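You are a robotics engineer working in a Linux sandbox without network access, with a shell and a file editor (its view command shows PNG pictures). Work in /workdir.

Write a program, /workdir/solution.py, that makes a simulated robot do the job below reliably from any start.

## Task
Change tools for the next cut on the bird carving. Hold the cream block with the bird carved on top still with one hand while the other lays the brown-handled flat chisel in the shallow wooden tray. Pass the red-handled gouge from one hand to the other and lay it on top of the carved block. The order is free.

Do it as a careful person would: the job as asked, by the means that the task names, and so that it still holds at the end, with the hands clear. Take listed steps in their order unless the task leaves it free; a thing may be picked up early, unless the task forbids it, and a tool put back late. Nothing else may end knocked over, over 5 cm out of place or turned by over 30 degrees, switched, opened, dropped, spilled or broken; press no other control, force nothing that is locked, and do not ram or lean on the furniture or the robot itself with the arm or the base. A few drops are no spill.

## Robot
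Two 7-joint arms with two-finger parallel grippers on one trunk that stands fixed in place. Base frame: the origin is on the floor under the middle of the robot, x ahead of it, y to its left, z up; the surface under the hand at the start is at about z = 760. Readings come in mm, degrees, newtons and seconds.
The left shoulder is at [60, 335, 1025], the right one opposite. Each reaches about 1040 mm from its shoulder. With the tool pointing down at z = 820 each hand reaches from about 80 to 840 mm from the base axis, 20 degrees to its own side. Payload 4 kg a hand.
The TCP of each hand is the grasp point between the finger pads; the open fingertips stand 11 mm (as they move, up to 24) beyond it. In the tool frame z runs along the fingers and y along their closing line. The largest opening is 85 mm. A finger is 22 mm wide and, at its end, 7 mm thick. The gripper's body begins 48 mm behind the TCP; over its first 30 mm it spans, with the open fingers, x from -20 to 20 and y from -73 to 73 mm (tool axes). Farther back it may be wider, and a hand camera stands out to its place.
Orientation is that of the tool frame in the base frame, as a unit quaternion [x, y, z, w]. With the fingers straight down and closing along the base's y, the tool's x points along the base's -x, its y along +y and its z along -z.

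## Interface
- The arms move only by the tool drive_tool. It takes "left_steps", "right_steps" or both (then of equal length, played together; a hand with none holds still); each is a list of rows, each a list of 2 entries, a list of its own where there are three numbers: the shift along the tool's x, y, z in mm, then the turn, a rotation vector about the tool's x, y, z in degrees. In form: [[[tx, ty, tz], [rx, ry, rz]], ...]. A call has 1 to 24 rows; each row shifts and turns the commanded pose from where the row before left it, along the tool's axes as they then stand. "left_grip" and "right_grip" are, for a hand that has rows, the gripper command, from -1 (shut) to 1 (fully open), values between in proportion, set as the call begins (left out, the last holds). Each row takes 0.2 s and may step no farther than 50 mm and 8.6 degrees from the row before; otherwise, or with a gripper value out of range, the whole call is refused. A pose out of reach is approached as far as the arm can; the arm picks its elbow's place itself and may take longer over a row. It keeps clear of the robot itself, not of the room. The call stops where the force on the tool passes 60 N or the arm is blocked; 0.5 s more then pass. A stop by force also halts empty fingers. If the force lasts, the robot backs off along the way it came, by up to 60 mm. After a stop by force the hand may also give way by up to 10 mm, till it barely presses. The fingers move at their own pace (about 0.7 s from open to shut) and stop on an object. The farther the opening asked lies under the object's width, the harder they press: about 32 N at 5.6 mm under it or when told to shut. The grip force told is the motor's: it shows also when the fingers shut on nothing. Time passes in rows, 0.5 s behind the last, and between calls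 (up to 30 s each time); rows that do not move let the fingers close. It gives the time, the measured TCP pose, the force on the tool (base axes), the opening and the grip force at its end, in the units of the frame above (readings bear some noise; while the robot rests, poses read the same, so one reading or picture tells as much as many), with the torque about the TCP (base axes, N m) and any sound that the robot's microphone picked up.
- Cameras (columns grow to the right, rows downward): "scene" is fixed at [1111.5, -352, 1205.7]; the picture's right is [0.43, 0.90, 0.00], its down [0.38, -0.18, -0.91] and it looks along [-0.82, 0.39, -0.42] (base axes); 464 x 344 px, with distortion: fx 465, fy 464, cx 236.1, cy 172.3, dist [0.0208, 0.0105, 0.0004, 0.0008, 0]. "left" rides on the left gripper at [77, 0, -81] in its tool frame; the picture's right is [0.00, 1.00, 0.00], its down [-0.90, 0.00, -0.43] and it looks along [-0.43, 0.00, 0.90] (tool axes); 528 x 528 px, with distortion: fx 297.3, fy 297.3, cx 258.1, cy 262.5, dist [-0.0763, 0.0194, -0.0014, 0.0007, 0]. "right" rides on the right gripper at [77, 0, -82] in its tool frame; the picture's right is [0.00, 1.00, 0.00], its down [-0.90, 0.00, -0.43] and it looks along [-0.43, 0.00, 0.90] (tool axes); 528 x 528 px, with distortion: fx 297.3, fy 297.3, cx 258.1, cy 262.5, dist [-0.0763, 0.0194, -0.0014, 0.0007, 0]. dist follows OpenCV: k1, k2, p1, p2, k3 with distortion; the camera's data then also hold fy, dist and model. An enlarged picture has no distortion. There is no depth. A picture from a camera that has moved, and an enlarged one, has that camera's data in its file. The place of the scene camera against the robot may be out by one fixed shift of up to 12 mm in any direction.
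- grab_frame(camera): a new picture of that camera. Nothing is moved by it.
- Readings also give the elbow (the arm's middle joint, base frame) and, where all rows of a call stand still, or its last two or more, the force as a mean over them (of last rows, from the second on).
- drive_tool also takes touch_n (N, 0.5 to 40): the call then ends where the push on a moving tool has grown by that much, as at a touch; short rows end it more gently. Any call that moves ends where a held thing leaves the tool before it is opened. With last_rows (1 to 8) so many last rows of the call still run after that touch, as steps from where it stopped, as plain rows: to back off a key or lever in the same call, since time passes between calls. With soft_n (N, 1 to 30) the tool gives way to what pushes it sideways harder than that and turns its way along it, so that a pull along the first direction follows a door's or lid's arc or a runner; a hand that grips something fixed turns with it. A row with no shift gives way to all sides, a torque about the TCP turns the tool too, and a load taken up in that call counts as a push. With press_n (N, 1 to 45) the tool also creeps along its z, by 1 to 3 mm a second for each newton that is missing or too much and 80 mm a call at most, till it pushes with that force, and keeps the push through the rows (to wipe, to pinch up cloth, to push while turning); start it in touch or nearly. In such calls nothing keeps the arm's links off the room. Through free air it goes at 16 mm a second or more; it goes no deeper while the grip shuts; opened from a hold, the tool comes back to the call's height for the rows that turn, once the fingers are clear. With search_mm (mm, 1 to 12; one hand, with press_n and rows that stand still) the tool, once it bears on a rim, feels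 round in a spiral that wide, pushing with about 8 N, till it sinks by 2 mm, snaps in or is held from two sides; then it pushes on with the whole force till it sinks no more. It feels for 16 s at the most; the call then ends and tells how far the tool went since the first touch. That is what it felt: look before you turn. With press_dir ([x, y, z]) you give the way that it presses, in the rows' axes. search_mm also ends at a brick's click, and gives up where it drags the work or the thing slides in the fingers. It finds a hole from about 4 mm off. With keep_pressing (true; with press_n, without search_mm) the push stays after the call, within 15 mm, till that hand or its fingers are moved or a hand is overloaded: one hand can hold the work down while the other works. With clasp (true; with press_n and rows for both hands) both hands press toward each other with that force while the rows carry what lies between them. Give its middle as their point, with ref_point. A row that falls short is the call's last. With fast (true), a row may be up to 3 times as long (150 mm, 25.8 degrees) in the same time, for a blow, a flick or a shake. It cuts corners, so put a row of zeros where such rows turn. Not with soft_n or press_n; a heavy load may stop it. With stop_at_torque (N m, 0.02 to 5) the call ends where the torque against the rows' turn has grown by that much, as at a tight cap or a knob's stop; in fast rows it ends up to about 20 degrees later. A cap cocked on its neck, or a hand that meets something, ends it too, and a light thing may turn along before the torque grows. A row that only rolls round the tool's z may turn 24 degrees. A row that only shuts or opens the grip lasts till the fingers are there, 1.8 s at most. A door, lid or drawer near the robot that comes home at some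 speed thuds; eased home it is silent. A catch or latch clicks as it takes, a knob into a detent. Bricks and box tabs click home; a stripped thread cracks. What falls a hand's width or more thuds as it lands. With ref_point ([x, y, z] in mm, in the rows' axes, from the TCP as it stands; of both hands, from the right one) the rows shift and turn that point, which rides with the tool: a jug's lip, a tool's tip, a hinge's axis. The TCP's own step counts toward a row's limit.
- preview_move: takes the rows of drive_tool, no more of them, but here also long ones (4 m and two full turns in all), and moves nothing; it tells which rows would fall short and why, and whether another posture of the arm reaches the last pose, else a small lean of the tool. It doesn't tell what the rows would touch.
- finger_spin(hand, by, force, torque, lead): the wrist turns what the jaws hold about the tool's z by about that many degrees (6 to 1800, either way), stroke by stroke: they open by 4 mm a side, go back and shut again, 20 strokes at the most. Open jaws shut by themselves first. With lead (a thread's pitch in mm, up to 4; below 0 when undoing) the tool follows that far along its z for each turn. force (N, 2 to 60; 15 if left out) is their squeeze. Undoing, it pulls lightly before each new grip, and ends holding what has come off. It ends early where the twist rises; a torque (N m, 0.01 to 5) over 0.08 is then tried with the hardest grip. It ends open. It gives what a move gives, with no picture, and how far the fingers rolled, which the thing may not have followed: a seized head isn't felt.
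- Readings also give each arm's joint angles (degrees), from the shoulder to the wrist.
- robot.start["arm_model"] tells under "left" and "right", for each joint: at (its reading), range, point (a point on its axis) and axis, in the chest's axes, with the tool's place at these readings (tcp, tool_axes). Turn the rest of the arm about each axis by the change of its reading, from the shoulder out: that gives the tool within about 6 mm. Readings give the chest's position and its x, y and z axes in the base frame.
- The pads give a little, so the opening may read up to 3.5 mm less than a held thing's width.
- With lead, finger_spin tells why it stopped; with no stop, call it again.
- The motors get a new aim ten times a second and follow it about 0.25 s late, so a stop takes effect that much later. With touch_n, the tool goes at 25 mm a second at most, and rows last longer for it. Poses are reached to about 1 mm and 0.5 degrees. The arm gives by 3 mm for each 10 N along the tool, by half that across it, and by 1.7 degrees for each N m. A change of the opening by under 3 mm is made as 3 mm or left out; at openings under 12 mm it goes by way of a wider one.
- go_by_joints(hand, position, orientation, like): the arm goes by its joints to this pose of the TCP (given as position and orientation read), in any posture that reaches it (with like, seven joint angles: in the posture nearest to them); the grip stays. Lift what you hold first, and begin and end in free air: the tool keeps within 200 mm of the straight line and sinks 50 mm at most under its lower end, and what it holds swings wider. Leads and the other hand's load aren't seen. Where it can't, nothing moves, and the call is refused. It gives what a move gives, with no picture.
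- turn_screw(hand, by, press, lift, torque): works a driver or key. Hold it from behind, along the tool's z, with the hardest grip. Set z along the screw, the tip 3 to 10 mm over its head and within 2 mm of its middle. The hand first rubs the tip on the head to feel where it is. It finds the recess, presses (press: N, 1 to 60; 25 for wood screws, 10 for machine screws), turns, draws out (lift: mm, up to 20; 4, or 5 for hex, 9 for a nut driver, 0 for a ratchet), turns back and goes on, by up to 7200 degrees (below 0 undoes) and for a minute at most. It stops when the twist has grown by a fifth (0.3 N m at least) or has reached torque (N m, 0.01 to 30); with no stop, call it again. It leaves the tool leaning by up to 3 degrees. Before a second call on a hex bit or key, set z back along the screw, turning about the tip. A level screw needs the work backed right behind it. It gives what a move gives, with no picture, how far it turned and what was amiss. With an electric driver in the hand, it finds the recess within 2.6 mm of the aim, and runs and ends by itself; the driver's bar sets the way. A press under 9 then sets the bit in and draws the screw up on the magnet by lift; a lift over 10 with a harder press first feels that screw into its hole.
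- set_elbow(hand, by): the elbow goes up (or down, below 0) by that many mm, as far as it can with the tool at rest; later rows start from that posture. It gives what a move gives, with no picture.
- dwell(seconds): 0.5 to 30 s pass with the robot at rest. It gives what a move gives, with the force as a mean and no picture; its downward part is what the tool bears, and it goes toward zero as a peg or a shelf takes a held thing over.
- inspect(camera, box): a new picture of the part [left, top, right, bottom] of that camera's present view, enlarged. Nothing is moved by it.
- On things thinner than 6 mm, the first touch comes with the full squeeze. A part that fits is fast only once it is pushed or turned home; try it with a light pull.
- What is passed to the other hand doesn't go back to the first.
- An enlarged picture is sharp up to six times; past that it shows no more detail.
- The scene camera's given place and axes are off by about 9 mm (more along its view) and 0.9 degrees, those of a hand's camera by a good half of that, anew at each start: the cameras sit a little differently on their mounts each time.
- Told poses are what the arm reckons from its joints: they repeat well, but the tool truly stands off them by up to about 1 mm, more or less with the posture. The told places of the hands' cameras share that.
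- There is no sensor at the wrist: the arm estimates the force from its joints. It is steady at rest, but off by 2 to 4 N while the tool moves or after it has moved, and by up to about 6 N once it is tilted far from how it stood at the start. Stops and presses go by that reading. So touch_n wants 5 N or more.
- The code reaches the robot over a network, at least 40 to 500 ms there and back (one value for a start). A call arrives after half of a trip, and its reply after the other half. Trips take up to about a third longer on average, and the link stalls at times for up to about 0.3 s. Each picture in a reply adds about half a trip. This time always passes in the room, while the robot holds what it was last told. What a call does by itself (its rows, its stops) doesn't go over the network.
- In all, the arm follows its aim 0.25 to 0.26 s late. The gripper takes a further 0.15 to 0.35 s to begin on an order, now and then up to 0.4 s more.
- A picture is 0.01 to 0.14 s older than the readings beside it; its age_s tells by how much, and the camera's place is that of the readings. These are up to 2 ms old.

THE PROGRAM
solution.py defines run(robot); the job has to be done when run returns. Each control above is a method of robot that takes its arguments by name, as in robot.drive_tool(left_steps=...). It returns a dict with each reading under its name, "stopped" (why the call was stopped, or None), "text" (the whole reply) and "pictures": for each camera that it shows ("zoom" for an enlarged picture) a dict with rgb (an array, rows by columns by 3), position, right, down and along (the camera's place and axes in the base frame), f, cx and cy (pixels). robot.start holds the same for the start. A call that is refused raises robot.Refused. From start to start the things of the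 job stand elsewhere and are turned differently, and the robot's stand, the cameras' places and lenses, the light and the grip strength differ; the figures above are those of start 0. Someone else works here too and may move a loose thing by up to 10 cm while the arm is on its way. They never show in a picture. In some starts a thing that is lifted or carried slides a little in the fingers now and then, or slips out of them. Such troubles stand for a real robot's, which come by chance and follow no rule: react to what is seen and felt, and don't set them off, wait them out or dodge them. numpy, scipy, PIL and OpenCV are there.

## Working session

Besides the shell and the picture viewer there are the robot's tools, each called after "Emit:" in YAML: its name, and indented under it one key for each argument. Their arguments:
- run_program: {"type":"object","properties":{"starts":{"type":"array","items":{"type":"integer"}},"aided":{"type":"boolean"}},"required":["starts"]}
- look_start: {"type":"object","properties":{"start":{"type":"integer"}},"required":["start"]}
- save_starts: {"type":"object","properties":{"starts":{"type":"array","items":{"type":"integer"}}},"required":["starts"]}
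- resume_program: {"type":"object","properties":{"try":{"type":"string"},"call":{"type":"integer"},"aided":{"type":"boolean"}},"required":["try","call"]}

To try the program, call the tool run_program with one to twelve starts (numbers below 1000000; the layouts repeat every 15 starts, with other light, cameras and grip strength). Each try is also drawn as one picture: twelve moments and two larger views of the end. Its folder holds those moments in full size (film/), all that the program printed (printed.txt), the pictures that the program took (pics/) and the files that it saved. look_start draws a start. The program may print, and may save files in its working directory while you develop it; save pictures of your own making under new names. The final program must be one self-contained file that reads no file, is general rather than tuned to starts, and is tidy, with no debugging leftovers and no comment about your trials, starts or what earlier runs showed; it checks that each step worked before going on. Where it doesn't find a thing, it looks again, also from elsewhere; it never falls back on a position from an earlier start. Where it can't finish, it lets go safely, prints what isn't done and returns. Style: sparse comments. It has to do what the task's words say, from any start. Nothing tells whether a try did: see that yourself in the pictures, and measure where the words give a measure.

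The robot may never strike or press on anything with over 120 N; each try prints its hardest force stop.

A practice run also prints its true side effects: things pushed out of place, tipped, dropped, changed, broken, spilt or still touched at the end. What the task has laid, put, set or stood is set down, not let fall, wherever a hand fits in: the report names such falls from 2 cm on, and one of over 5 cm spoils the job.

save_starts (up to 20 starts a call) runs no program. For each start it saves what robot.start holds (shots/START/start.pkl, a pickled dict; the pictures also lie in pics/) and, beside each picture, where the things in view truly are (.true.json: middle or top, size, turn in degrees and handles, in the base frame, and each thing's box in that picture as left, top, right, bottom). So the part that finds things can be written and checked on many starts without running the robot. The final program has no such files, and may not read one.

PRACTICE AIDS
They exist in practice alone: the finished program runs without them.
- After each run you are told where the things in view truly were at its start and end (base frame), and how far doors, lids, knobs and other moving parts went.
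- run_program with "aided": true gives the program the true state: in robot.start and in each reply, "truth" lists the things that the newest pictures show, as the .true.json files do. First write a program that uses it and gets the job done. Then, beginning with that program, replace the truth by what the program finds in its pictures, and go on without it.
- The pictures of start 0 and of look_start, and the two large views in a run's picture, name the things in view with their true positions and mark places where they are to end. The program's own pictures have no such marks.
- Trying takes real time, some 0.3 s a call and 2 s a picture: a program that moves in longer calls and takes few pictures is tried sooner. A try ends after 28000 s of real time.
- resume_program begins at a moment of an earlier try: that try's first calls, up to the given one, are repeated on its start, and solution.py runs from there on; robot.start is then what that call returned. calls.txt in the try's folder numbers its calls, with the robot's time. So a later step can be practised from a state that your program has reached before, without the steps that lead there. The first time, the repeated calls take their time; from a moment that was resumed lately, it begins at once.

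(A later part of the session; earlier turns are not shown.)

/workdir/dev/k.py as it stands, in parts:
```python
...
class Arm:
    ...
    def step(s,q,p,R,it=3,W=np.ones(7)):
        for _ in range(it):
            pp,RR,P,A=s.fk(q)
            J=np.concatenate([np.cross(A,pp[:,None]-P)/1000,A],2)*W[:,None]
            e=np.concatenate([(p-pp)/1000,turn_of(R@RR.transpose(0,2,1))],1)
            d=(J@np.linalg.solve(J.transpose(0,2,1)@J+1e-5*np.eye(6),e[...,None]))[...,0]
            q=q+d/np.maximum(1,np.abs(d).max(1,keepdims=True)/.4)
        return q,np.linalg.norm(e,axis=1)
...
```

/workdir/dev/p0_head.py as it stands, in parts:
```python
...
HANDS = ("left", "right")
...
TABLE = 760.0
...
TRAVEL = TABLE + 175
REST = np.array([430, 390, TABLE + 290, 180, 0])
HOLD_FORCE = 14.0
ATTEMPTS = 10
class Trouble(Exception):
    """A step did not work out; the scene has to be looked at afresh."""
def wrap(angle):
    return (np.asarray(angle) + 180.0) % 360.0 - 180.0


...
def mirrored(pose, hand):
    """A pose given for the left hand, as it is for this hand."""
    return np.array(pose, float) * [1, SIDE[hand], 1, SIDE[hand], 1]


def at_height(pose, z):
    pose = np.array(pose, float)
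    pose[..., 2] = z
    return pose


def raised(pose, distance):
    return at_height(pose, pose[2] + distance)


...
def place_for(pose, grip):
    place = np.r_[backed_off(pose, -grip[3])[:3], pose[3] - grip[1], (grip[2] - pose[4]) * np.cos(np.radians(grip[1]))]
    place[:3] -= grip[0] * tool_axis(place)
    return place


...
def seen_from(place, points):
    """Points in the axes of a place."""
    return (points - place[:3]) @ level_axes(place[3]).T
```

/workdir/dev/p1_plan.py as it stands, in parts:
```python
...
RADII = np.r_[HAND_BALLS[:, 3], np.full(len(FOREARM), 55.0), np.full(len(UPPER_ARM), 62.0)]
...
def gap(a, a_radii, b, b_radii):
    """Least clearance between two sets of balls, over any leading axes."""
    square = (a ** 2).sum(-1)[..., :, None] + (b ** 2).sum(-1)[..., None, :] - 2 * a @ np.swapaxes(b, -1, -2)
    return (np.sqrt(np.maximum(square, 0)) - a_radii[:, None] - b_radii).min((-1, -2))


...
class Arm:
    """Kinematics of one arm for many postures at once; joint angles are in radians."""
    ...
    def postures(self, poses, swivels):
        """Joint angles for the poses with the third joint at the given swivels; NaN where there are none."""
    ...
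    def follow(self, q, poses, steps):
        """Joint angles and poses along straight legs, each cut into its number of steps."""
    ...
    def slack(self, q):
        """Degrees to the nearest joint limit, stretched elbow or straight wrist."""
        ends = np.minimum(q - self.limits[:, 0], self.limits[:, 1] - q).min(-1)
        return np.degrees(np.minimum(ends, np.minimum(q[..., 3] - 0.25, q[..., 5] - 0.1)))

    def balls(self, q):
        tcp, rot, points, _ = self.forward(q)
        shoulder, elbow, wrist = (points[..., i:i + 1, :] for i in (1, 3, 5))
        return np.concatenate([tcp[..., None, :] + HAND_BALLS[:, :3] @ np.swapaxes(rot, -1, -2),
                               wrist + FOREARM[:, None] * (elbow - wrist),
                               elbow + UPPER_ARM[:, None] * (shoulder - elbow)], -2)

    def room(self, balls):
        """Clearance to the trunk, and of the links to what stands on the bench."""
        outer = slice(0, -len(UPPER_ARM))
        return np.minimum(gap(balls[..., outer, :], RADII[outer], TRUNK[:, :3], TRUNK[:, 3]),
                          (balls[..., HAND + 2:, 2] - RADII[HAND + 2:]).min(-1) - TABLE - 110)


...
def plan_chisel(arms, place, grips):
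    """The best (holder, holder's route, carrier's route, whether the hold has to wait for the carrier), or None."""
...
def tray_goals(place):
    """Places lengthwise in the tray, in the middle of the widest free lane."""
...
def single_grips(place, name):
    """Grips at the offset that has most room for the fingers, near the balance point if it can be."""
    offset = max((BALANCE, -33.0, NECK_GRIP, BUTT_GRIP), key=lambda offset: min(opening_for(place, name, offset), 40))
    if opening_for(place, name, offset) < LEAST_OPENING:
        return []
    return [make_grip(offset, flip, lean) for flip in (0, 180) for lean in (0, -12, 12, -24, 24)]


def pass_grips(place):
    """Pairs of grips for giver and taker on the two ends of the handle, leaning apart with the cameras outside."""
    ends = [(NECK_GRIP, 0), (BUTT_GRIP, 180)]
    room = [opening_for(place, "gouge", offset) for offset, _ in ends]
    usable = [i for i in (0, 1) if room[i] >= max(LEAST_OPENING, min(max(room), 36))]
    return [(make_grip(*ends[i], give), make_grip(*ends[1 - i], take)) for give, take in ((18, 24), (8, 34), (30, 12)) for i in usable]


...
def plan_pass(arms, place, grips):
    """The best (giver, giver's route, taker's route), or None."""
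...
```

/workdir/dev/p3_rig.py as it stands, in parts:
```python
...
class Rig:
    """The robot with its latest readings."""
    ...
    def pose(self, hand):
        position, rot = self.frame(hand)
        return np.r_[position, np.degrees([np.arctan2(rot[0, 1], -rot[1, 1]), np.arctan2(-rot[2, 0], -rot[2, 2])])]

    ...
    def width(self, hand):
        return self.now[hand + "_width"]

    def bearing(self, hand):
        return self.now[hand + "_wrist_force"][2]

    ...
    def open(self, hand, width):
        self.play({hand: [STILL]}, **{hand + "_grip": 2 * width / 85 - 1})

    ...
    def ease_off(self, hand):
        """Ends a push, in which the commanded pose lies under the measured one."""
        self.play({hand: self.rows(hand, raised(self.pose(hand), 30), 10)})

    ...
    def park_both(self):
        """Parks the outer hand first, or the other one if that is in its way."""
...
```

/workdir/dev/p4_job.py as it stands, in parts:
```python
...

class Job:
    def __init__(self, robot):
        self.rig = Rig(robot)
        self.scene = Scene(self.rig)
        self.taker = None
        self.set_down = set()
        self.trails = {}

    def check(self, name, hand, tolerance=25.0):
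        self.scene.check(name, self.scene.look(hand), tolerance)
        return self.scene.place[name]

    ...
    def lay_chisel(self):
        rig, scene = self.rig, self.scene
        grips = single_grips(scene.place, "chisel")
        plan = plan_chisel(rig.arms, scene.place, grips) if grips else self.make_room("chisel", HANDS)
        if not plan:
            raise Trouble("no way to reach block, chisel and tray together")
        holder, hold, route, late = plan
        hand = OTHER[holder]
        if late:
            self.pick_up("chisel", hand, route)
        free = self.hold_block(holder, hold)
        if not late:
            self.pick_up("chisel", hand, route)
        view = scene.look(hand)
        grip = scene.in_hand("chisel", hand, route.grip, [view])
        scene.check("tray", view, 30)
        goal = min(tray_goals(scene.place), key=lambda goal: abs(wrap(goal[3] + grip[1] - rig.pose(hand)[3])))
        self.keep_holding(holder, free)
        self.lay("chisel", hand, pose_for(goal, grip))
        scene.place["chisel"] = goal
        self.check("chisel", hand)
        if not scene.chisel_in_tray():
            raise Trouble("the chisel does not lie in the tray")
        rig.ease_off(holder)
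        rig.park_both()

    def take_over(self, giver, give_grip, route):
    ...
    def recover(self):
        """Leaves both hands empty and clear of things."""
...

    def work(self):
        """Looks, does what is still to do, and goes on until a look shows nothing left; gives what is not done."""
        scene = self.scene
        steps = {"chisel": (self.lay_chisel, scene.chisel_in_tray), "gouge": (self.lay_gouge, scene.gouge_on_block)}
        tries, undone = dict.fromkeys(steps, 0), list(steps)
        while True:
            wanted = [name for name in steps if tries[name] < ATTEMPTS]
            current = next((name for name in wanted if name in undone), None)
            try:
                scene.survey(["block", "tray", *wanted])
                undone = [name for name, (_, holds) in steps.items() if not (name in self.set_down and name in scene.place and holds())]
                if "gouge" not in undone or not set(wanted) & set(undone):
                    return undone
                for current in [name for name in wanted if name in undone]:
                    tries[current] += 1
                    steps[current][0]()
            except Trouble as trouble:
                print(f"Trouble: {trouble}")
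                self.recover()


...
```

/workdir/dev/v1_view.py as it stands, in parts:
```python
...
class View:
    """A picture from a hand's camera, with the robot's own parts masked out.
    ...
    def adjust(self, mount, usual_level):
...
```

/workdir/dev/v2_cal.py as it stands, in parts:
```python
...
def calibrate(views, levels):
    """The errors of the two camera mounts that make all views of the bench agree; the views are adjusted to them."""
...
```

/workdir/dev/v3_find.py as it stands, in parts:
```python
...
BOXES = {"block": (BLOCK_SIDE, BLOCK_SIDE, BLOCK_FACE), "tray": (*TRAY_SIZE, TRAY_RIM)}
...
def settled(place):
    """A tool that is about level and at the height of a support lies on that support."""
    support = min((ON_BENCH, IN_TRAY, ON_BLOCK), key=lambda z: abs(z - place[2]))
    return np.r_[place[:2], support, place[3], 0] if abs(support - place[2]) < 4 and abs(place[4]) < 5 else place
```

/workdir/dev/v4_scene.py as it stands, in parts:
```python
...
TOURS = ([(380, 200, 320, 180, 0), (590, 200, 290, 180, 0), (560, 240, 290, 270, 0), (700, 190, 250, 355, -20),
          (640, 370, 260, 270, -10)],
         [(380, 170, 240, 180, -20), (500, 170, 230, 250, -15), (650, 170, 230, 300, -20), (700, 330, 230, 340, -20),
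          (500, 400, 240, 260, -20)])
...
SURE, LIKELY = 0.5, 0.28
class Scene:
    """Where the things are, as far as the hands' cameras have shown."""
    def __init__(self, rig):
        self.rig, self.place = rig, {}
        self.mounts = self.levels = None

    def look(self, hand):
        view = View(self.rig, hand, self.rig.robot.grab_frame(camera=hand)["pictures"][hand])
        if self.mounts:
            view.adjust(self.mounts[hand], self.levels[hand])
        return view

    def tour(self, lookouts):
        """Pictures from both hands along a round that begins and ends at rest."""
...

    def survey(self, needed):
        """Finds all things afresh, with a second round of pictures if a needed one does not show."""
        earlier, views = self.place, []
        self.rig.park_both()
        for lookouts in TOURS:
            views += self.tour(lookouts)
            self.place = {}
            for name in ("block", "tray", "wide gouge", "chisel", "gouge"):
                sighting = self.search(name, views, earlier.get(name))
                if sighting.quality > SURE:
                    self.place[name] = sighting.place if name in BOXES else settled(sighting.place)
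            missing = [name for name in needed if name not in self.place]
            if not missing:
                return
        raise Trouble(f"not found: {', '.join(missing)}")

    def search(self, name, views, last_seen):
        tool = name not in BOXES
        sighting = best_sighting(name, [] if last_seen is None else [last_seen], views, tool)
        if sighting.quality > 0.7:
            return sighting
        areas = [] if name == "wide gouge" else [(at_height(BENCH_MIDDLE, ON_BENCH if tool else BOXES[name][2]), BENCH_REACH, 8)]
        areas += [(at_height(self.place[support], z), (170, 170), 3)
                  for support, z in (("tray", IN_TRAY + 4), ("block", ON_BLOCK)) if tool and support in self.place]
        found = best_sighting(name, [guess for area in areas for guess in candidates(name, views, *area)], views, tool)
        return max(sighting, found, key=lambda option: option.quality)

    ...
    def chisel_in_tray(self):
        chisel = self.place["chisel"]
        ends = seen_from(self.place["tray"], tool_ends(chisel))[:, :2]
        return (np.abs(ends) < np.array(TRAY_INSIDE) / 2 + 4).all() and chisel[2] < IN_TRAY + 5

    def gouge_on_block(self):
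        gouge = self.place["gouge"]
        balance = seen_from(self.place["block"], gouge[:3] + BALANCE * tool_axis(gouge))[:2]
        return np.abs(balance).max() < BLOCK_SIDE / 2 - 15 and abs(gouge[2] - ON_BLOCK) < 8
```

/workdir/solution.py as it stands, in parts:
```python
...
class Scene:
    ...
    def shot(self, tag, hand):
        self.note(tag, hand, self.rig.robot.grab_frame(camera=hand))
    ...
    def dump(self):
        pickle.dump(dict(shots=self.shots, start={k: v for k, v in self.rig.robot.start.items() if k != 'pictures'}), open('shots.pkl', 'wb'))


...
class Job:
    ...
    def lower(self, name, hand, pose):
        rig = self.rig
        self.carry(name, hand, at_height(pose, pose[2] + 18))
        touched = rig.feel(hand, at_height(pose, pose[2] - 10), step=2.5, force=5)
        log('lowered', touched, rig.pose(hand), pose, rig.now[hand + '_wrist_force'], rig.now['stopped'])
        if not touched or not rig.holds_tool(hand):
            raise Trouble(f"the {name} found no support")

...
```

```bash
cd /workdir && python - <<'EOF'
s = open('dev/p4_job.py').read()
i = s.index('    def work(self):')
s = s[:i] + '''    def holds(self, name):
        scene = self.scene
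        return name in self.set_down and scene.has(name, GOALS[name]) and (
            scene.chisel_in_tray() if name == "chisel" else scene.gouge_on_block())

    def achieve(self, name, step):
        """Tries a step, each time after a look round, until the look shows that it holds."""
        for tries_left in range(ATTEMPTS, -1, -1):
            try:
                self.scene.survey(name, "block", "tray")
                if self.holds(name) or not tries_left:
                    return
                self.scene.fresh = False
                step()
            except Trouble as trouble:
                print(f"With the {name}: {trouble}.")
                self.recover()


def run(robot):
    job = Job(robot)
    job.achieve("chisel", job.lay_chisel)
    job.achieve("gouge", job.lay_gouge)
    if not job.holds("chisel"):
        print("Not done: the chisel has not been laid in the tray.")
    if not job.holds("gouge"):
        print("Not done: the gouge has not been passed and laid on the block.")
'''
s = s.replace('''class Job:
''', '''GOALS = {"chisel": "tray", "gouge": "block"}


class Job:
''')
s = s.replace('''        scene.place["chisel"] = goal
        self.check("chisel", hand)
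        if not scene.chisel_in_tray():
            raise Trouble("the chisel does not lie in the tray")
        rig.ease_off(holder)
        rig.park_both()
''', '''        scene.place["chisel"] = goal
        rig.ease_off(holder)
''')
open('dev/p4_job.py', 'w').write(s)

s = open('dev/v4_scene.py').read()
s = s.replace('''        self.mounts = self.levels = None

''', '''        self.mounts = self.levels = None
        self.fresh = False

    def has(self, *names):
        return all(name in self.place for name in names)

''')
old = s[s.index('    def survey(self, needed):'):s.index('    def search(self')]
new = '''    def survey(self, *needed):
        """Finds all things afresh, with a second round of pictures if a needed one does not show."""
        earlier, views, tours = self.place, [], list(TOURS)
        while not (self.fresh and self.has(*needed)):
            if not tours:
                raise Trouble("not found: " + ", ".join(name for name in needed if name not in self.place))
            self.rig.park_both()
            views += self.tour(tours.pop(0))
            self.place, self.fresh = {}, True
            for name in ("block", "tray", "wide gouge", "chisel", "gouge"):
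                sighting = self.search(name, views, earlier.get(name))
                if sighting.quality > SURE:
                    self.place[name] = sighting.place if name in BOXES else settled(sighting.place)

'''
s = s.replace(old, new)
open('dev/v4_scene.py', 'w').write(s)
EOF
cat > dev/build.sh <<'EOF'
#!/bin/bash
cd /workdir/dev
cat p0_head.py p1_plan.py p3_rig.py v1_view.py v2_cal.py v3_find.py v4_scene.py p4_job.py > ../final.py
if [ "$1" = dev ]; then cat ../final.py p9_dev.py > ../solution.py; else cp ../final.py ../solution.py; fi
python -m py_compile ../solution.py && wc -l ../solution.py
EOF
chmod +x dev/build.sh
cat > dev/p9_dev.py <<'EOF'


# ---------------------------------------------------------------- development only
import pickle, time, traceback
np.set_printoptions(precision=1, suppress=True, linewidth=200)
NAMES = {'block': 'carved bird block', 'tray': 'tool tray', 'chisel': 'flat chisel', 'gouge': 'narrow gouge', 'wide gouge': 'wide gouge'}
SHOTS, TRUTH, LOG, TAG = [], {}, [], ['']


def log(*a):
    LOG.append(' '.join(map(str, a)))


def err(name, place):
    if name not in TRUTH or place is None:
        return place
    t = TRUTH[name]
    e = np.r_[seen_from(t, place[:3]), wrap(place[3] - t[3]), place[4]]
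    if name in BOXES:
        m = 90 if name == 'block' else 180
        e[3] = (e[3] + m / 2) % m - m / 2
        e[2] = 0
    return f'{place} err {e}'


class Spy:
    def __init__(self, robot):
        self.robot, self.start, self.Refused = robot, robot.start, robot.Refused

    def __getattr__(self, control):
        def call(**arguments):
            reply = getattr(self.robot, control)(**arguments)
            if control == 'grab_frame':
                hand = arguments['camera']
                pic = dict(reply['pictures'][hand])
                pic['rgb'] = cv2.imencode('.png', pic['rgb'])[1]
                truth = reply.get('truth') or []
                for k, n in NAMES.items():
                    for t in truth:
                        if t['name'] == n and 'centre' in t and 'yaw' in t:
                            TRUTH[k] = np.array(t['centre'] + [t['yaw'], 0], float)
                SHOTS.append(dict(hand=hand, pic=pic, truth=truth, tag=TAG[0], now={k: v for k, v in self.rig.now.items() if k.startswith(('left', 'right', 'time'))}))
            elif reply.get('stopped'):
                log('   stopped', control, reply['stopped'], 't', reply['time'])
            if control != 'grab_frame' and 'heard' in reply['text'].lower() or 'sound' in reply:
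                log('   sound', reply.get('sound'), 't', reply.get('time'))
            return reply
        return call


def traced(owner, name, report, tag=None):
    plain = getattr(owner, name) if isinstance(owner, type) else owner[name]

    def wrapper(*a, **k):
        t = time.process_time()
        if tag:
            TAG[0] = tag(*a)
        try:
            out = plain(*a, **k)
        except Trouble as trouble:
            log(name, 'TROUBLE', trouble)
            raise
        text = report(out, *a)
        if text:
            log(name, text, '(%.1fs)' % (time.process_time() - t))
        return out
    if isinstance(owner, type):
        setattr(owner, name, wrapper)
    else:
        owner[name] = wrapper


LAST = [None]
traced(globals(), 'best_sighting', lambda out, *a: LAST.__setitem__(0, out))
traced(globals(), 'calibrate', lambda out, *a: out)
traced(globals(), 'plan_chisel', lambda out, *a: out and f'holder {out[0]} hold {out[1].poses[-1]} {out[1].score:.2f} grip {out[2].grip} {out[2].score:.2f} late {out[3]} lift {out[2].poses[2, 2]:.0f}')
traced(globals(), 'plan_pass', lambda out, *a: out and f'giver {out[0]} grip {out[1].grip} {out[1].score:.2f} at {out[1].poses[5]} take {out[2].grip} {out[2].score:.2f}')
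traced(Scene, 'search', lambda out, s, name, *a: f'{name} q {out.quality:.2f} {err(name, out.place)}')
traced(Scene, 'tour', lambda out, s, *a: f"t {s.rig.now['time']} shots {len(SHOTS)}", lambda *a: 'tour')
traced(Scene, 'check', lambda out, s, name, *a: f'{name} q {LAST[0].quality:.2f} {err(name, s.place[name])} shot {len(SHOTS) - 1}', lambda s, name, *a: 'check ' + name)
traced(Scene, 'in_hand', lambda out, s, name, hand, grip, views: f'{name} {grip} -> {out} {err(name, place_for(s.rig.pose(hand), out))} shot {len(SHOTS) - 1}', lambda s, name, *a: 'hand ' + name)
traced(Rig, 'feel', lambda out, r, hand, pose, *a: f'{hand} touched {out} at {r.pose(hand)} aim {pose} width {r.width(hand)}')
traced(Job, 'keep_holding', lambda out, j, hand, free: f'{j.rig.bearing(hand) - free:.1f} N')
traced(Job, 'recover', lambda out, j: f"t {j.rig.now['time']}")
traced(Job, 'make_room', lambda out, *a: 'x')
traced(Job, 'put_back', lambda out, j, hand: hand)
plain_run, plain_rig = run, Rig.__init__


def rig_init(self, robot):
    robot.rig = self
    plain_rig(self, robot)


Rig.__init__ = rig_init


def run(robot):
    spy = Spy(robot)
    try:
        plain_run(spy)
    except Exception:
        print(traceback.format_exc())
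    log('end t', spy.rig.now['time'], 'cpu %.0f' % time.process_time())
    open('log.txt', 'w').write('\n'.join(LOG) + '\n')
    pickle.dump(dict(start={k: v for k, v in robot.start.items() if k != 'pictures'}, shots=SHOTS), open('shots.pkl', 'wb'))
EOF
dev/build.sh dev
cat > dev/data.py <<'EOF'
import pickle, sys, time, glob, os, json
os.chdir('/workdir')
src = ''.join(open('dev/' + f).read() for f in 'p0_head.py p1_plan.py p3_rig.py v1_view.py v2_cal.py v3_find.py v4_scene.py p4_job.py'.split())
exec(compile(src, 'parts', 'exec'))
np.set_printoptions(precision=1, suppress=True, linewidth=200)
NAMES = {'block': 'carved bird block', 'tray': 'tool tray', 'chisel': 'flat chisel', 'gouge': 'narrow gouge', 'wide gouge': 'wide gouge'}
class Fake:
    def __init__(s, start): s.start = start
def places_of(things):
    T = {t['name']: t for t in things if 'centre' in t and 'yaw' in t}
    return {k: np.array(T[n]['centre'] + [T[n]['yaw'], 0], float) for k, n in NAMES.items() if n in T}
def truth_of(shot): return places_of(shot['truth'])
def layout(s):
    d = pickle.load(open(f'shots/{s}/start.pkl', 'rb')); P = {}
    for f in glob.glob(f'shots/{s}/pics/*.true.json'): P.update(places_of(json.load(open(f))['things']))
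    for k in P: P[k] = at_height(P[k], BOXES[k][2]) if k in BOXES else settled(P[k])
    return d, P
def load(folder, n=None):
    D = pickle.load(open(folder + '/shots.pkl', 'rb'))
    rig = Rig(Fake(D['start']))
    shots = D['shots']
    for x in shots: x['pic']['rgb'] = cv2.imdecode(x['pic']['rgb'], 1)
    M = pickle.load(open('my/mounts.pkl', 'rb'))
    n = rig.n = 10 if folder in OLD else 12
    rig.level = {h: np.median([raw_view(rig, x).level for x in shots[:n] if x['hand'] == h], 0) for h in HANDS}
    if folder not in M:
        M[folder] = calibrate([raw_view(rig, x) for x in shots[:n]], rig.level)
        pickle.dump(M, open('my/mounts.pkl', 'wb'))
    rig.mounts = M[folder]
    return rig, shots
def raw_view(rig, x):
    rig.now = x['now']
    return View(rig, x['hand'], x['pic'])
def view_of(rig, x):
    v = raw_view(rig, x); v.adjust(rig.mounts[x['hand']], rig.level[x['hand']])
    return v
OLD = ['runs/004_start0'] + ['runs/005_start%d' % s for s in (1,2,3,4,5,6,7,8,9,10,12,13)]
RUNS = OLD
def error(name, place, t):
    e = np.r_[seen_from(t, place[:3]), wrap(place[3] - t[3]), place[4]]
    if name in BOXES:
        m = 90 if name == 'block' else 180
        e[3] = (e[3] + m / 2) % m - m / 2; e[2] = 0
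    return e
def show(name, ims, cols):
    h = max(i.shape[0] for i in ims); w = max(i.shape[1] for i in ims); out = []
    for i in ims:
        o = np.zeros((h, w, 3), np.uint8); o[:i.shape[0], :i.shape[1]] = i if i.ndim == 3 else i[..., None]; out.append(o)
    while len(out) % cols: out.append(out[0] * 0)
    cv2.imwrite('my/' + name, np.vstack([np.hstack(out[i:i + cols]) for i in range(0, len(out), cols)])[..., ::-1])
EOF
cat > dev/t_plan.py <<'EOF'
exec(open('/workdir/dev/data.py').read())
np.set_printoptions(precision=0)
for s in map(int, sys.argv[1:]):
    d, P = layout(s); arms = {h: Arm(d, h) for h in HANDS}
    t = time.time(); g = single_grips(P, 'chisel'); out = plan_chisel(arms, P, g) if g else None
    print(s, sorted(P), '%.1fs' % (time.time() - t), out and f'holder {out[0]} hold {out[1].poses[-1]} {out[1].score:.2f} grip {out[2].grip} {out[2].score:.2f} late {out[3]} lift {out[2].poses[2, 2]:.0f}')
    P['chisel'] = tray_goals(P)[0]
    t = time.time(); g = pass_grips(P); out = plan_pass(arms, P, g) if g else None
    print('    ', '%.1fs' % (time.time() - t), out and f'giver {out[0]} grip {out[1].grip} {out[1].score:.2f} at {out[1].poses[5]} take {out[2].grip} {out[2].score:.2f}', flush=True)
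EOF
cat > dev/t_tour.py <<'EOF'
exec(open('/workdir/dev/data.py').read())
np.set_printoptions(precision=0)
d, P = layout(0); arms = {h: Arm(d, h) for h in HANDS}
for h in HANDS: print(h, 'rest', np.degrees(arms[h].rest), 'start', d[h + '_joint angles'], np.degrees(arms[h].limits).T)
for T in TOURS:
    B = {}
    for h in HANDS:
        poses = np.array([mirrored(p, h) for p in [REST] + [raised(l, TABLE) for l in T] + [REST]])
        for i in range(1, len(poses)): poses[i, 3] = poses[i - 1, 3] + wrap(poses[i, 3] - poses[i - 1, 3])
        q, passed, ok = arms[h].follow(arms[h].rest[None], poses[None], [8] * (len(poses) - 1))
        B[h] = arms[h].balls(q[0])
        print(h, ok, 'slack', arms[h].slack(q[0])[::4], 'room', arms[h].room(B[h]).min(), 'end', np.degrees(q[0, -1] - arms[h].rest))
    print('gap', gap(B['left'], RADII, B['right'], RADII)[::4], 'max x', (B['left'][..., 0] + RADII).max(), 'min z', (B['left'][..., 2] - RADII).min())
EOF
python dev/t_tour.py; (python dev/t_plan.py 0 1 2 3 4 5 6 7 > my/a.txt 2>&1 &  python dev/t_plan.py 8 9 10 11 12 13 14 > my/b.txt 2>&1; wait); cat my/a.txt my/b.txt
```

```text
1378 ../solution.py
left rest [-48.  15. -50.  94.  12.  76. 177.] start [-3.1, 18.9, -39.4, 86.8, 12.1, 78.6, 142.9] [[-175. -126. -175.    2. -175. -117. -175.]
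 [ 175.  126.  175.  145.  175.  117.  175.]]
right rest [-48.  15. -50.  94.  12.  76. 177.] start [-36.2, 30.7, -72.6, 85.8, 29.4, 84.8, 143.3] [[-175. -126. -175.    2. -175. -117. -175.]
 [ 175.  126.  175.  145.  175.  117.  175.]]
left [ True] slack [-2. 10. 27. 31. 25. 29. 33. 43. 52. 47. 29. 31.  2.] room 92.59999999999991 end [-6.  3. -9. -0.  4.  1. -4.]
right [ True] slack [-2. 10. 27. 31. 25. 29. 33. 43. 52. 47. 29. 31.  2.] room 92.59999999999991 end [-6.  3. -9. -0.  4.  1. -4.]
gap [543. 442. 252. 252. 252. 258. 264. 281. 236. 424. 546. 545. 542.] max x 772.2245844931219 min z 962.5999999999999
left [ True] slack [-2. 19. 30. 38. 47. 51. 55. 51. 50. 53. 38. 33. -2.] room 92.59999999999991 end [ 1. -0.  2.  0. -1. -0.  1.]
right [ True] slack [-2. 19. 30. 38. 47. 51. 55. 51. 50. 53. 38. 33. -2.] room 92.59999999999991 end [ 1. -0.  2.  0. -1. -0.  1.]
gap [543. 412. 192. 228. 183. 186. 207. 387. 533. 546. 544. 545. 543.] max x 769.7163296640994 min z 962.5999999999999
0 ['block', 'chisel', 'gouge', 'tray', 'wide gouge'] 0.6s holder right hold [ 653. -147.  846.   60.  -12.] 1.05 grip [-12. 180.  12.  17.] 0.81 late False lift 832
     1.9s giver left grip [ 9.  0. 18. 18.] 0.85 at [494.  50. 832.   0.  18.] take [-55. 180.  24.  19.] 0.85
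1 ['block', 'chisel', 'gouge', 'tray', 'wide gouge'] 1.6s holder right hold [ 657. -132.  846.   60.  -12.] 1.05 grip [-12. 180.   0.  15.] 0.88 late False lift 830
     1.9s giver left grip [ 9.  0. 18. 18.] 0.87 at [493. 207. 832.  30.  18.] take [-55. 180.  24.  19.] 0.83
2 ['block', 'chisel', 'gouge', 'tray', 'wide gouge'] 0.5s holder right hold [809. -99. 846.  60. -38.] 0.85 grip [-12.   0. -24.  19.] 0.79 late False lift 832
     1.1s giver left grip [ 9.  0. 18. 18.] 0.55 at [494.  50. 832. 360.  18.] take [-55. 180.  24.  19.] 0.78
3 ['block', 'chisel', 'gouge', 'tray', 'wide gouge'] 1.6s holder left hold [599. 217. 846. 260. -38.] 0.88 grip [-12. 180.   0.  15.] 0.87 late False lift 830
     1.6s giver right grip [ 9.  0. 18. 18.] 0.70 at [ 543. -157.  832. -390.   18.] take [-55. 180.  24.  19.] 0.80
4 ['block', 'chisel', 'gouge', 'tray', 'wide gouge'] 1.3s holder right hold [ 711. -154.  847.   80.  -25.] 0.97 grip [-12.   0.   0.  15.] 0.95 late False lift 830
     1.9s giver left grip [-55. 180.  18.  18.] 0.67 at [532. 130. 832.  30.  18.] take [ 9.  0. 24. 19.] 0.83
5 ['block', 'chisel', 'gouge', 'tray', 'wide gouge'] 1.3s holder left hold [622. 167. 846. 260. -38.] 0.88 grip [-12. 180.  24.  19.] 0.66 late False lift 832
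     0.9s giver left grip [ 9.  0. 18. 18.] 0.25 at [423.  13. 832. 120.  18.] take [-55. 180.  24.  19.] 0.85
6 ['block', 'chisel', 'gouge', 'tray', 'wide gouge'] 1.6s holder right hold [ 551. -252.  847.  100.  -25.] 0.97 grip [-12.   0.   0.  15.] 0.95 late False lift 830
     1.9s giver left grip [ 9.  0. 18. 18.] 0.84 at [494.  50. 832.   0.  18.] take [-55. 180.  24.  19.] 0.82
7 ['block', 'chisel', 'gouge', 'tray', 'wide gouge'] 0.6s holder right hold [ 733. -169.  846.   60.  -38.] 0.88 grip [-12.   0. -24.  19.] 0.79 late False lift 832
     0.8s giver left grip [ 9.  0. 18. 18.] -0.19 at [473.  13. 832. 120.  18.] take [-55. 180.  24.  19.] 0.82
8 ['block', 'chisel', 'gouge', 'tray', 'wide gouge'] 1.3s holder right hold [ 732. -202.  846.   40.  -12.] 1.04 grip [-12.   0.   0.  15.] 0.96 late False lift 830
     1.6s giver left grip [ 9.  0. 18. 18.] 0.79 at [444. 100. 832.   0.  18.] take [-55. 180.  24.  19.] 0.81
9 ['block', 'chisel', 'gouge', 'tray', 'wide gouge'] 0.7s holder right hold [758. -62. 846.  40. -38.] 0.88 grip [-12. 180.  24.  19.] 0.38 late False lift 832
     1.7s giver left grip [ 9.  0. 18. 18.] 0.85 at [493. 107. 832.  30.  18.] take [-55. 180.  24.  19.] 0.83
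10 ['block', 'chisel', 'gouge', 'tray', 'wide gouge'] 1.7s holder right hold [ 639. -230.  846.   60.  -12.] 1.05 grip [-12. 180.   0.  15.] 0.94 late False lift 830
     1.7s giver left grip [-55. 180.  18.  18.] 0.82 at [580.  60. 832.  90.  18.] take [ 9.  0. 24. 19.] 0.87
11 ['block', 'chisel', 'gouge', 'tray', 'wide gouge'] 0.9s holder right hold [ 748. -186.  847.   60.  -25.] 0.97 grip [-12. 180.  12.  17.] 0.88 late False lift 832
     1.7s giver left grip [ 9.  0. 18. 18.] 0.88 at [493. 157. 832.  30.  18.] take [-55. 180.  24.  19.] 0.81
12 ['block', 'chisel', 'gouge', 'tray', 'wide gouge'] 1.1s holder right hold [ 649. -213.  847.   60.  -25.] 0.97 grip [-12.   0. -12.  17.] 0.81 late False lift 832
     2.0s giver left grip [-55. 180.  18.  18.] 0.87 at [428.  30. 832. 150.  18.] take [ 9.  0. 24. 19.] 0.78
13 ['block', 'chisel', 'gouge', 'tray', 'wide gouge'] 0.6s holder right hold [ 730. -247.  846.   20.  -38.] 0.88 grip [-12. 180.  24.  19.] 0.72 late False lift 832
     1.7s giver left grip [ 9.  0. 18. 18.] 0.80 at [494.   0. 832.   0.  18.] take [-55. 180.  24.  19.] 0.82
14 ['block', 'chisel', 'gouge', 'tray', 'wide gouge'] 1.7s holder right hold [ 588. -195.  846.   20.  -12.] 1.05 grip [-12.   0.   0.  15.] 0.91 late False lift 830
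     2.1s giver left grip [ 9.  0. 18. 18.] 0.56 at [580.  64. 832.  90.  18.] take [-55. 180.  24.  19.] 0.85
```

```bash
cd /workdir && cat > dev/t_rest.py <<'EOF'
exec(open('/workdir/dev/data.py').read())
np.set_printoptions(precision=0)
d, P = layout(0); arms = {h: Arm(d, h) for h in HANDS}
for y in (350, 390):
  for hd in (180, 200, 215):
    for sw in (-20., -50.):
        q = arms['left'].postures(np.array([[430, y, 1050, hd, 0.]]), [sw])
        print(y, hd, sw, np.degrees(q[0]), arms['left'].slack(q))
for s in range(15):
    d, P = layout(s)
    print(s, d['left_position'], d['right_position'], ' '.join('%s %s' % (k[0], P[k][[0, 1, 3]]) for k in ('block', 'tray', 'chisel', 'gouge')))
EOF
python dev/t_rest.py
cat > dev/t6.py <<'EOF'
exec(open('/workdir/dev/data.py').read())
plain = best_sighting
def best_sighting(name, guesses, views, afloat=False):
    out = [plain(name, [g], views, afloat) for g in guesses]
    ALL.extend(out)
    return max(out, key=lambda s: s.quality, default=Sighting(None, 0.0))
for r in sys.argv[1:]:
    r = r if '/' in r else OLD[int(r)]
    rig, shots = load(r)
    views = [view_of(rig, x) for x in shots[:rig.n]]
    T = {}
    for x in shots[:rig.n]: T.update(truth_of(x))
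    scene = Scene(rig); line = []
    for name in ("block", "tray", "wide gouge", "chisel", "gouge"):
        t = time.time(); ALL = []
        s = scene.search(name, views, None)
        if s.quality > SURE: scene.place[name] = s.place
        wrong = [x for x in ALL if np.linalg.norm(x.place[:2] - T[name][:2]) > 8 or abs(error(name, x.place, T[name])[3]) > 20]
        w = max(wrong, key=lambda x: x.quality, default=None)
        line.append('  %s %.0fs q %.2f e%s wrong %s' % (name, time.time() - t, s.quality, error(name, s.place, T[name]), w and '%.2f %s' % (w.quality, w.place[:2].round())))
    print(r + '\n' + '\n'.join(line), flush=True)
EOF
(OMP_NUM_THREADS=1 python dev/t6.py 0 1 2 3 4 5 6 > my/a.txt 2>&1 & OMP_NUM_THREADS=1 python dev/t6.py 7 8 9 10 11 12 > my/b.txt 2>&1; wait); cat my/a.txt my/b.txt
```

```text
350 180 -20.0 [-20.  10. -20.  95.   4.  75. 179.] [-4.]
350 180 -50.0 [-43.  15. -50.  95.  11.  76. 171.] [4.]
350 200 -20.0 [-20.  10. -20.  95.   4.  75. 159.] [16.]
350 200 -50.0 [-43.  15. -50.  95.  11.  76. 151.] [24.]
350 215 -20.0 [-20.  10. -20.  95.   4.  75. 144.] [31.]
350 215 -50.0 [-43.  15. -50.  95.  11.  76. 136.] [39.]
390 180 -20.0 [ -26.   11.  -20.   94.    4.   75. -175.] [0.]
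390 180 -50.0 [-48.  15. -50.  94.  12.  76. 177.] [-2.]
390 200 -20.0 [-26.  11. -20.  94.   4.  75. 165.] [10.]
390 200 -50.0 [-48.  15. -50.  94.  12.  76. 157.] [18.]
390 215 -20.0 [-26.  11. -20.  94.   4.  75. 150.] [25.]
390 215 -50.0 [-48.  15. -50.  94.  12.  76. 142.] [33.]
0 [433.9, 152.5, 1053.9] [471.7, -269.9, 1054.9] b [ 655. -143. -179.] t [ 479. -210.    9.] c [659.  71. -25.] g [450.  86. -88.]
1 [473.6, 266.2, 1035.6] [491.2, -233.4, 1016.3] b [ 659. -128. -124.] t [327. -93.  74.] c [559.  71. -25.] g [349. 336.  43.]
2 [441.8, 130.0, 1051.6] [477.8, -259.8, 999.2] b [816. -87. 152.] t [ 486. -200. -104.] c [659.  21. -25.] g [458. 124. 134.]
3 [423.4, 341.7, 1067.6] [375.0, -22.8, 1080.9] b [597. 204. -93.] t [330.   8. 130.] c [559.  71. -25.] g [ 413.  203. -150.]
4 [497.4, 219.7, 1055.8] [465.4, -280.6, 1017.5] b [ 713. -145. -176.] t [ 479. -136.  -88.] c [559.  21. -25.] g [ 309.  269. -126.]
5 [498.8, 216.5, 1061.2] [525.5, -138.3, 1033.5] b [620. 154.  86.] t [ 331. -309.   12.] c [559.  21. -25.] g [445. 192. 148.]
6 [454.1, 71.8, 1045.0] [485.3, -355.5, 1021.6] b [ 549. -243.  -63.] t [ 381. -150. -100.] c [559. -29. -25.] g [336. 201.  30.]
7 [536.1, 88.6, 1021.1] [522.5, -336.5, 1017.4] b [ 740. -157. -129.] t [ 424. -311.  158.] c [609.  21. -25.] g [333. 117. 113.]
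8 [434.1, 151.6, 1050.1] [499.8, -351.1, 1058.3] b [ 736. -199.   98.] t [ 402. -141. -170.] c [609.  21. -25.] g [ 447.   80. -179.]
9 [437.7, 141.4, 1098.5] [504.7, -202.5, 1013.1] b [ 768.  -53. -121.] t [ 407. -305.  103.] c [609.  71. -25.] g [360. 236.  52.]
10 [452.2, 84.2, 1107.4] [468.3, -276.7, 1088.3] b [ 641. -226. -180.] t [ 317.   -8. -170.] c [559. -29. -25.] g [ 289.  189. -170.]
11 [531.7, 113.0, 1003.0] [493.8, -227.3, 1047.3] b [ 753. -178.  178.] t [ 401. -161.   -4.] c [609. -29. -25.] g [449. 213. -82.]
12 [541.5, 43.5, 1095.2] [421.5, -344.0, 1096.1] b [ 654. -205. -162.] t [ 397. -279.   13.] c [609. -29. -25.] g [ 508. -121.    8.]
13 [455.7, 62.8, 1108.0] [449.4, -412.4, 1082.3] b [ 743. -242.  174.] t [ 357. -374.  111.] c [609. -29. -25.] g [ 375.   44. -118.]
14 [436.2, 145.2, 1086.6] [408.1, -211.8, 1081.6] b [ 592. -193.  175.] t [ 354. -140.   74.] c [609.  21. -25.] g [329. 242.  52.]
runs/004_start0
  block 2s q 0.97 e[ 0.4 -0.5  0.   0.2  0. ] wrong 0.37 [ 627. -144.]
  tray 3s q 0.96 e[0.5 0.7 0.  0.2 0. ] wrong 0.38 [ 463. -212.]
  wide gouge 3s q 0.85 e[1.2 1.1 1.5 0.2 0. ] wrong 0.28 [ 544. -225.]
  chisel 12s q 0.83 e[-1.9  0.4  0.5  0.  -1. ] wrong 0.28 [ 710. -173.]
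  gouge 10s q 0.91 e[-1.  -1.  -0.5  0.4  0. ] wrong 0.54 [447. 128.]
runs/005_start1
  block 2s q 0.97 e[ 0.2 -1.   0.  -0.2  0. ] wrong 0.40 [ 696. -490.]
  tray 3s q 0.97 e[-0.2  0.3  0.   0.6  0. ] wrong 0.46 [336. -59.]
  wide gouge 3s q 0.83 e[ 0.6 -0.2  1.5  1.  -1. ] wrong 0.36 [278. -25.]
  chisel 11s q 0.80 e[-1.  -0.5  0.5  0.   0. ] wrong 0.44 [ 271. -149.]
  gouge 10s q 0.89 e[-0.4 -0.3 -0.5  0.4  0. ] wrong 0.47 [319. 307.]
runs/005_start2
  block 2s q 0.86 e[ 0.4 -1.3  0.   0.8  0. ] wrong 0.43 [811. -95.]
  tray 3s q 0.96 e[-0.5  0.5  0.  -0.2  0. ] wrong 0.44 [ 471. -195.]
  wide gouge 3s q 0.73 e[-1.1  0.9  1.5  0.2  1. ] wrong 0.29 [ 452. -147.]
  chisel 11s q 0.78 e[-0.7  0.4  1.5  0.  -2. ] wrong 0.25 [ 889. -174.]
  gouge 9s q 0.85 e[0.8 0.  1.5 0.6 0. ] wrong 0.44 [487.  95.]
runs/005_start3
  block 1s q 0.98 e[0.9 1.1 0.  0.  0. ] wrong 0.45 [ 699. -486.]
  tray 3s q 0.96 e[-0.5  0.3  0.   0.   0. ] wrong 0.46 [346.  21.]
  wide gouge 3s q 0.84 e[ 0.4  0.9  1.5  0.  -1. ] wrong 0.24 [247.  46.]
  chisel 11s q 0.80 e[-0.2 -1.1  0.5 -0.4  0. ] wrong 0.35 [554.  87.]
  gouge 10s q 0.88 e[-1.4  0.4  0.5  0.   0. ] wrong 0.47 [451. 224.]
runs/005_start4
  block 1s q 0.95 e[-0.4  1.4  0.   0.2  0. ] wrong 0.32 [ 688. -512.]
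  tray 3s q 0.95 e[0.5 1.5 0.  0.  0. ] wrong 0.42 [ 530. -134.]
  wide gouge 3s q 0.70 e[ 4.7  0.7  2.5 -1.  -5. ] wrong 0.23 [432. -88.]
  chisel 10s q 0.76 e[ 1.1  0.9  0.5 -0.4 -1. ] wrong 0.46 [552.  25.]
  gouge 9s q 0.92 e[-1.3  0.8 -0.5 -0.6  1. ] wrong 0.55 [335. 303.]
runs/005_start5
  block 1s q 0.97 e[1.5 0.1 0.  0.2 0. ] wrong 0.37 [622. 183.]
  tray 3s q 0.94 e[0.2 0.3 0.  0.  0. ] wrong 0.47 [ 273. -322.]
  wide gouge 3s q 0.84 e[ 1.2 -0.   0.5 -0.6 -1. ] wrong 0.39 [ 300. -360.]
  chisel 11s q 0.71 e[-0.2  1.2  1.5 -0.8 -1. ] wrong 0.28 [ 395. -363.]
  gouge 10s q 0.85 e[ 0.6 -1.2  0.5  0.8  0. ] wrong 0.47 [481. 172.]
runs/005_start6
  block 1s q 0.97 e[-0.3  0.1  0.   0.   0. ] wrong 0.29 [ 567. -278.]
  tray 3s q 0.98 e[-0.2  0.5  0.   0.   0. ] wrong 0.43 [ 366. -147.]
  wide gouge 3s q 0.70 e[ 4.   1.1 -0.5  0.  -8. ] wrong 0.37 [ 647. -365.]
  chisel 10s q 0.64 e[-0.5  0.2  1.5  0.  -1. ] wrong 0.51 [ 369. -229.]
  gouge 9s q 0.88 e[ 0.2 -0.1  1.5  0.   0. ] wrong 0.54 [300. 180.]
runs/005_start7
  block 2s q 0.96 e[0.  0.1 0.  0.2 0. ] wrong 0.47 [ 743. -511.]
  tray 3s q 0.96 e[-1.4  0.4  0.   0.4  0. ] wrong 0.41 [ 432. -295.]
  wide gouge 3s q 0.81 e[-0.4  0.3  1.5  0.4 -2. ] wrong 0.40 [ 481. -281.]
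  chisel 11s q 0.77 e[-1.2  0.   0.5 -0.4 -1. ] wrong 0.36 [ 849. -227.]
  gouge 10s q 0.88 e[1.  0.5 0.5 0.  0. ] wrong 0.47 [349.  79.]
runs/005_start8
  block 2s q 0.92 e[-0.1 -0.1  0.  -0.8  0. ] wrong 0.48 [ 762. -196.]
  tray 3s q 0.98 e[-0.8  0.5  0.  -0.4  0. ] wrong 0.44 [ 349. -152.]
  wide gouge 3s q 0.82 e[-0.4 -0.7  1.5 -0.8  0. ] wrong 0.43 [ 694. -301.]
  chisel 12s q 0.77 e[-0.   0.7  0.5 -0.4 -1. ] wrong 0.37 [585.  35.]
  gouge 10s q 0.92 e[-0.5 -1.  -0.5 -0.2  0. ] wrong 0.48 [489.  81.]
runs/005_start9
  block 2s q 0.60 e[-5.1 -4.6  0.  11.2  0. ] wrong 0.41 [760. -71.]
  tray 3s q 0.95 e[-2.2 -1.2  0.   0.   0. ] wrong 0.53 [ 404. -287.]
  wide gouge 3s q 0.80 e[-1.2 -1.2  2.5 -0.4  0. ] wrong 0.20 [ 333. -270.]
  chisel 12s q 0.80 e[ 0.6  0.2 -0.5  0.4  0. ] wrong 0.30 [ 462. -293.]
  gouge 10s q 0.89 e[-0.  -0.3  1.5  0.8  0. ] wrong 0.53 [334. 203.]
runs/005_start10
  block 2s q 0.97 e[0.  2.  0.  0.4 0. ] wrong 0.42 [761. 477.]
  tray 3s q 0.95 e[-0.2  1.3  0.   0.4  0. ] wrong 0.51 [282. -16.]
  wide gouge 3s q 0.84 e[-0.3  0.3  1.5  0.   0. ] wrong 0.56 [320.  38.]
  chisel 11s q 0.72 e[ 0.6 -1.1  0.5 -0.4 -1. ] wrong 0.34 [ 665. -317.]
  gouge 9s q 0.94 e[-0.9  0.3  0.5 -0.4  0. ] wrong 0.47 [330. 196.]
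runs/005_start12
  block 1s q 0.97 e[ 2.3  1.2  0.  -0.4  0. ] wrong 0.37 [ 627. -215.]
  tray 3s q 0.96 e[-1.7 -1.2  0.  -0.8  0. ] wrong 0.41 [ 384. -230.]
  wide gouge 3s q 0.87 e[-1.8 -1.2  1.5 -0.8  0. ] wrong 0.32 [ 703. -364.]
  chisel 11s q 0.76 e[-0.  -1.5  0.5 -0.4 -1. ] wrong 0.27 [ 793. -251.]
  gouge 11s q 0.89 e[-1.1 -1.   1.5  0.4  0. ] wrong 0.43 [ 466. -128.]
runs/005_start13
  block 1s q 0.88 e[ 2.   0.3  0.  -1.   0. ] wrong 0.44 [ 745. -561.]
  tray 3s q 0.94 e[-0.3  0.6  0.   0.6  0. ] wrong 0.48 [ 334. -384.]
  wide gouge 3s q 0.80 e[ 1.   0.5 -0.5  0.4  0. ] wrong 0.39 [ 689. -350.]
  chisel 11s q 0.59 e[-1.  -0.7  1.5 -0.4 -2. ] wrong 0.49 [ 776. -528.]
  gouge 10s q 0.90 e[ 0.5  0.1 -0.5 -0.8  0. ] wrong 0.53 [394.  80.]
```

```bash
cd /workdir && sed -i 's/REST = np.array(\[430, 390, TABLE + 290, 180, 0\])/REST = np.array([430, 370, TABLE + 290, 205, 0])/' dev/p0_head.py && python dev/t_tour.py && dev/build.sh dev
```

```text
left rest [-46.  15. -50.  94.  12.  76. 149.] start [-3.1, 18.9, -39.4, 86.8, 12.1, 78.6, 142.9] [[-175. -126. -175.    2. -175. -117. -175.]
 [ 175.  126.  175.  145.  175.  117.  175.]]
right rest [-46.  15. -50.  94.  12.  76. 149.] start [-36.2, 30.7, -72.6, 85.8, 29.4, 84.8, 143.3] [[-175. -126. -175.    2. -175. -117. -175.]
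 [ 175.  126.  175.  145.  175.  117.  175.]]
left [ True] slack [26. 25. 28. 32. 25. 29. 32. 43. 52. 47. 29. 33. 28.] room 92.59999999999991 end [-3.  1. -5. -0.  2.  0. -2.]
right [ True] slack [26. 25. 28. 32. 25. 29. 32. 43. 52. 47. 29. 33. 28.] room 92.59999999999991 end [-3.  1. -5. -0.  2.  0. -2.]
gap [543. 424. 252. 252. 252. 258. 264. 281. 236. 424. 546. 545. 543.] max x 772.2245847246123 min z 962.5999999999999
left [ True] slack [26. 32. 30. 38. 47. 51. 55. 51. 49. 53. 38. 36. 25.] room 92.59999999999991 end [ 2. -1.  2.  0. -1. -0.  1.]
right [ True] slack [26. 32. 30. 38. 47. 51. 55. 51. 49. 53. 38. 36. 25.] room 92.59999999999991 end [ 1. -1.  2.  0. -1. -0.  1.]
gap [543. 399. 192. 228. 183. 186. 207. 387. 533. 545. 544. 544. 544.] max x 769.716329645519 min z 962.5999999999999
1378 ../solution.py
```

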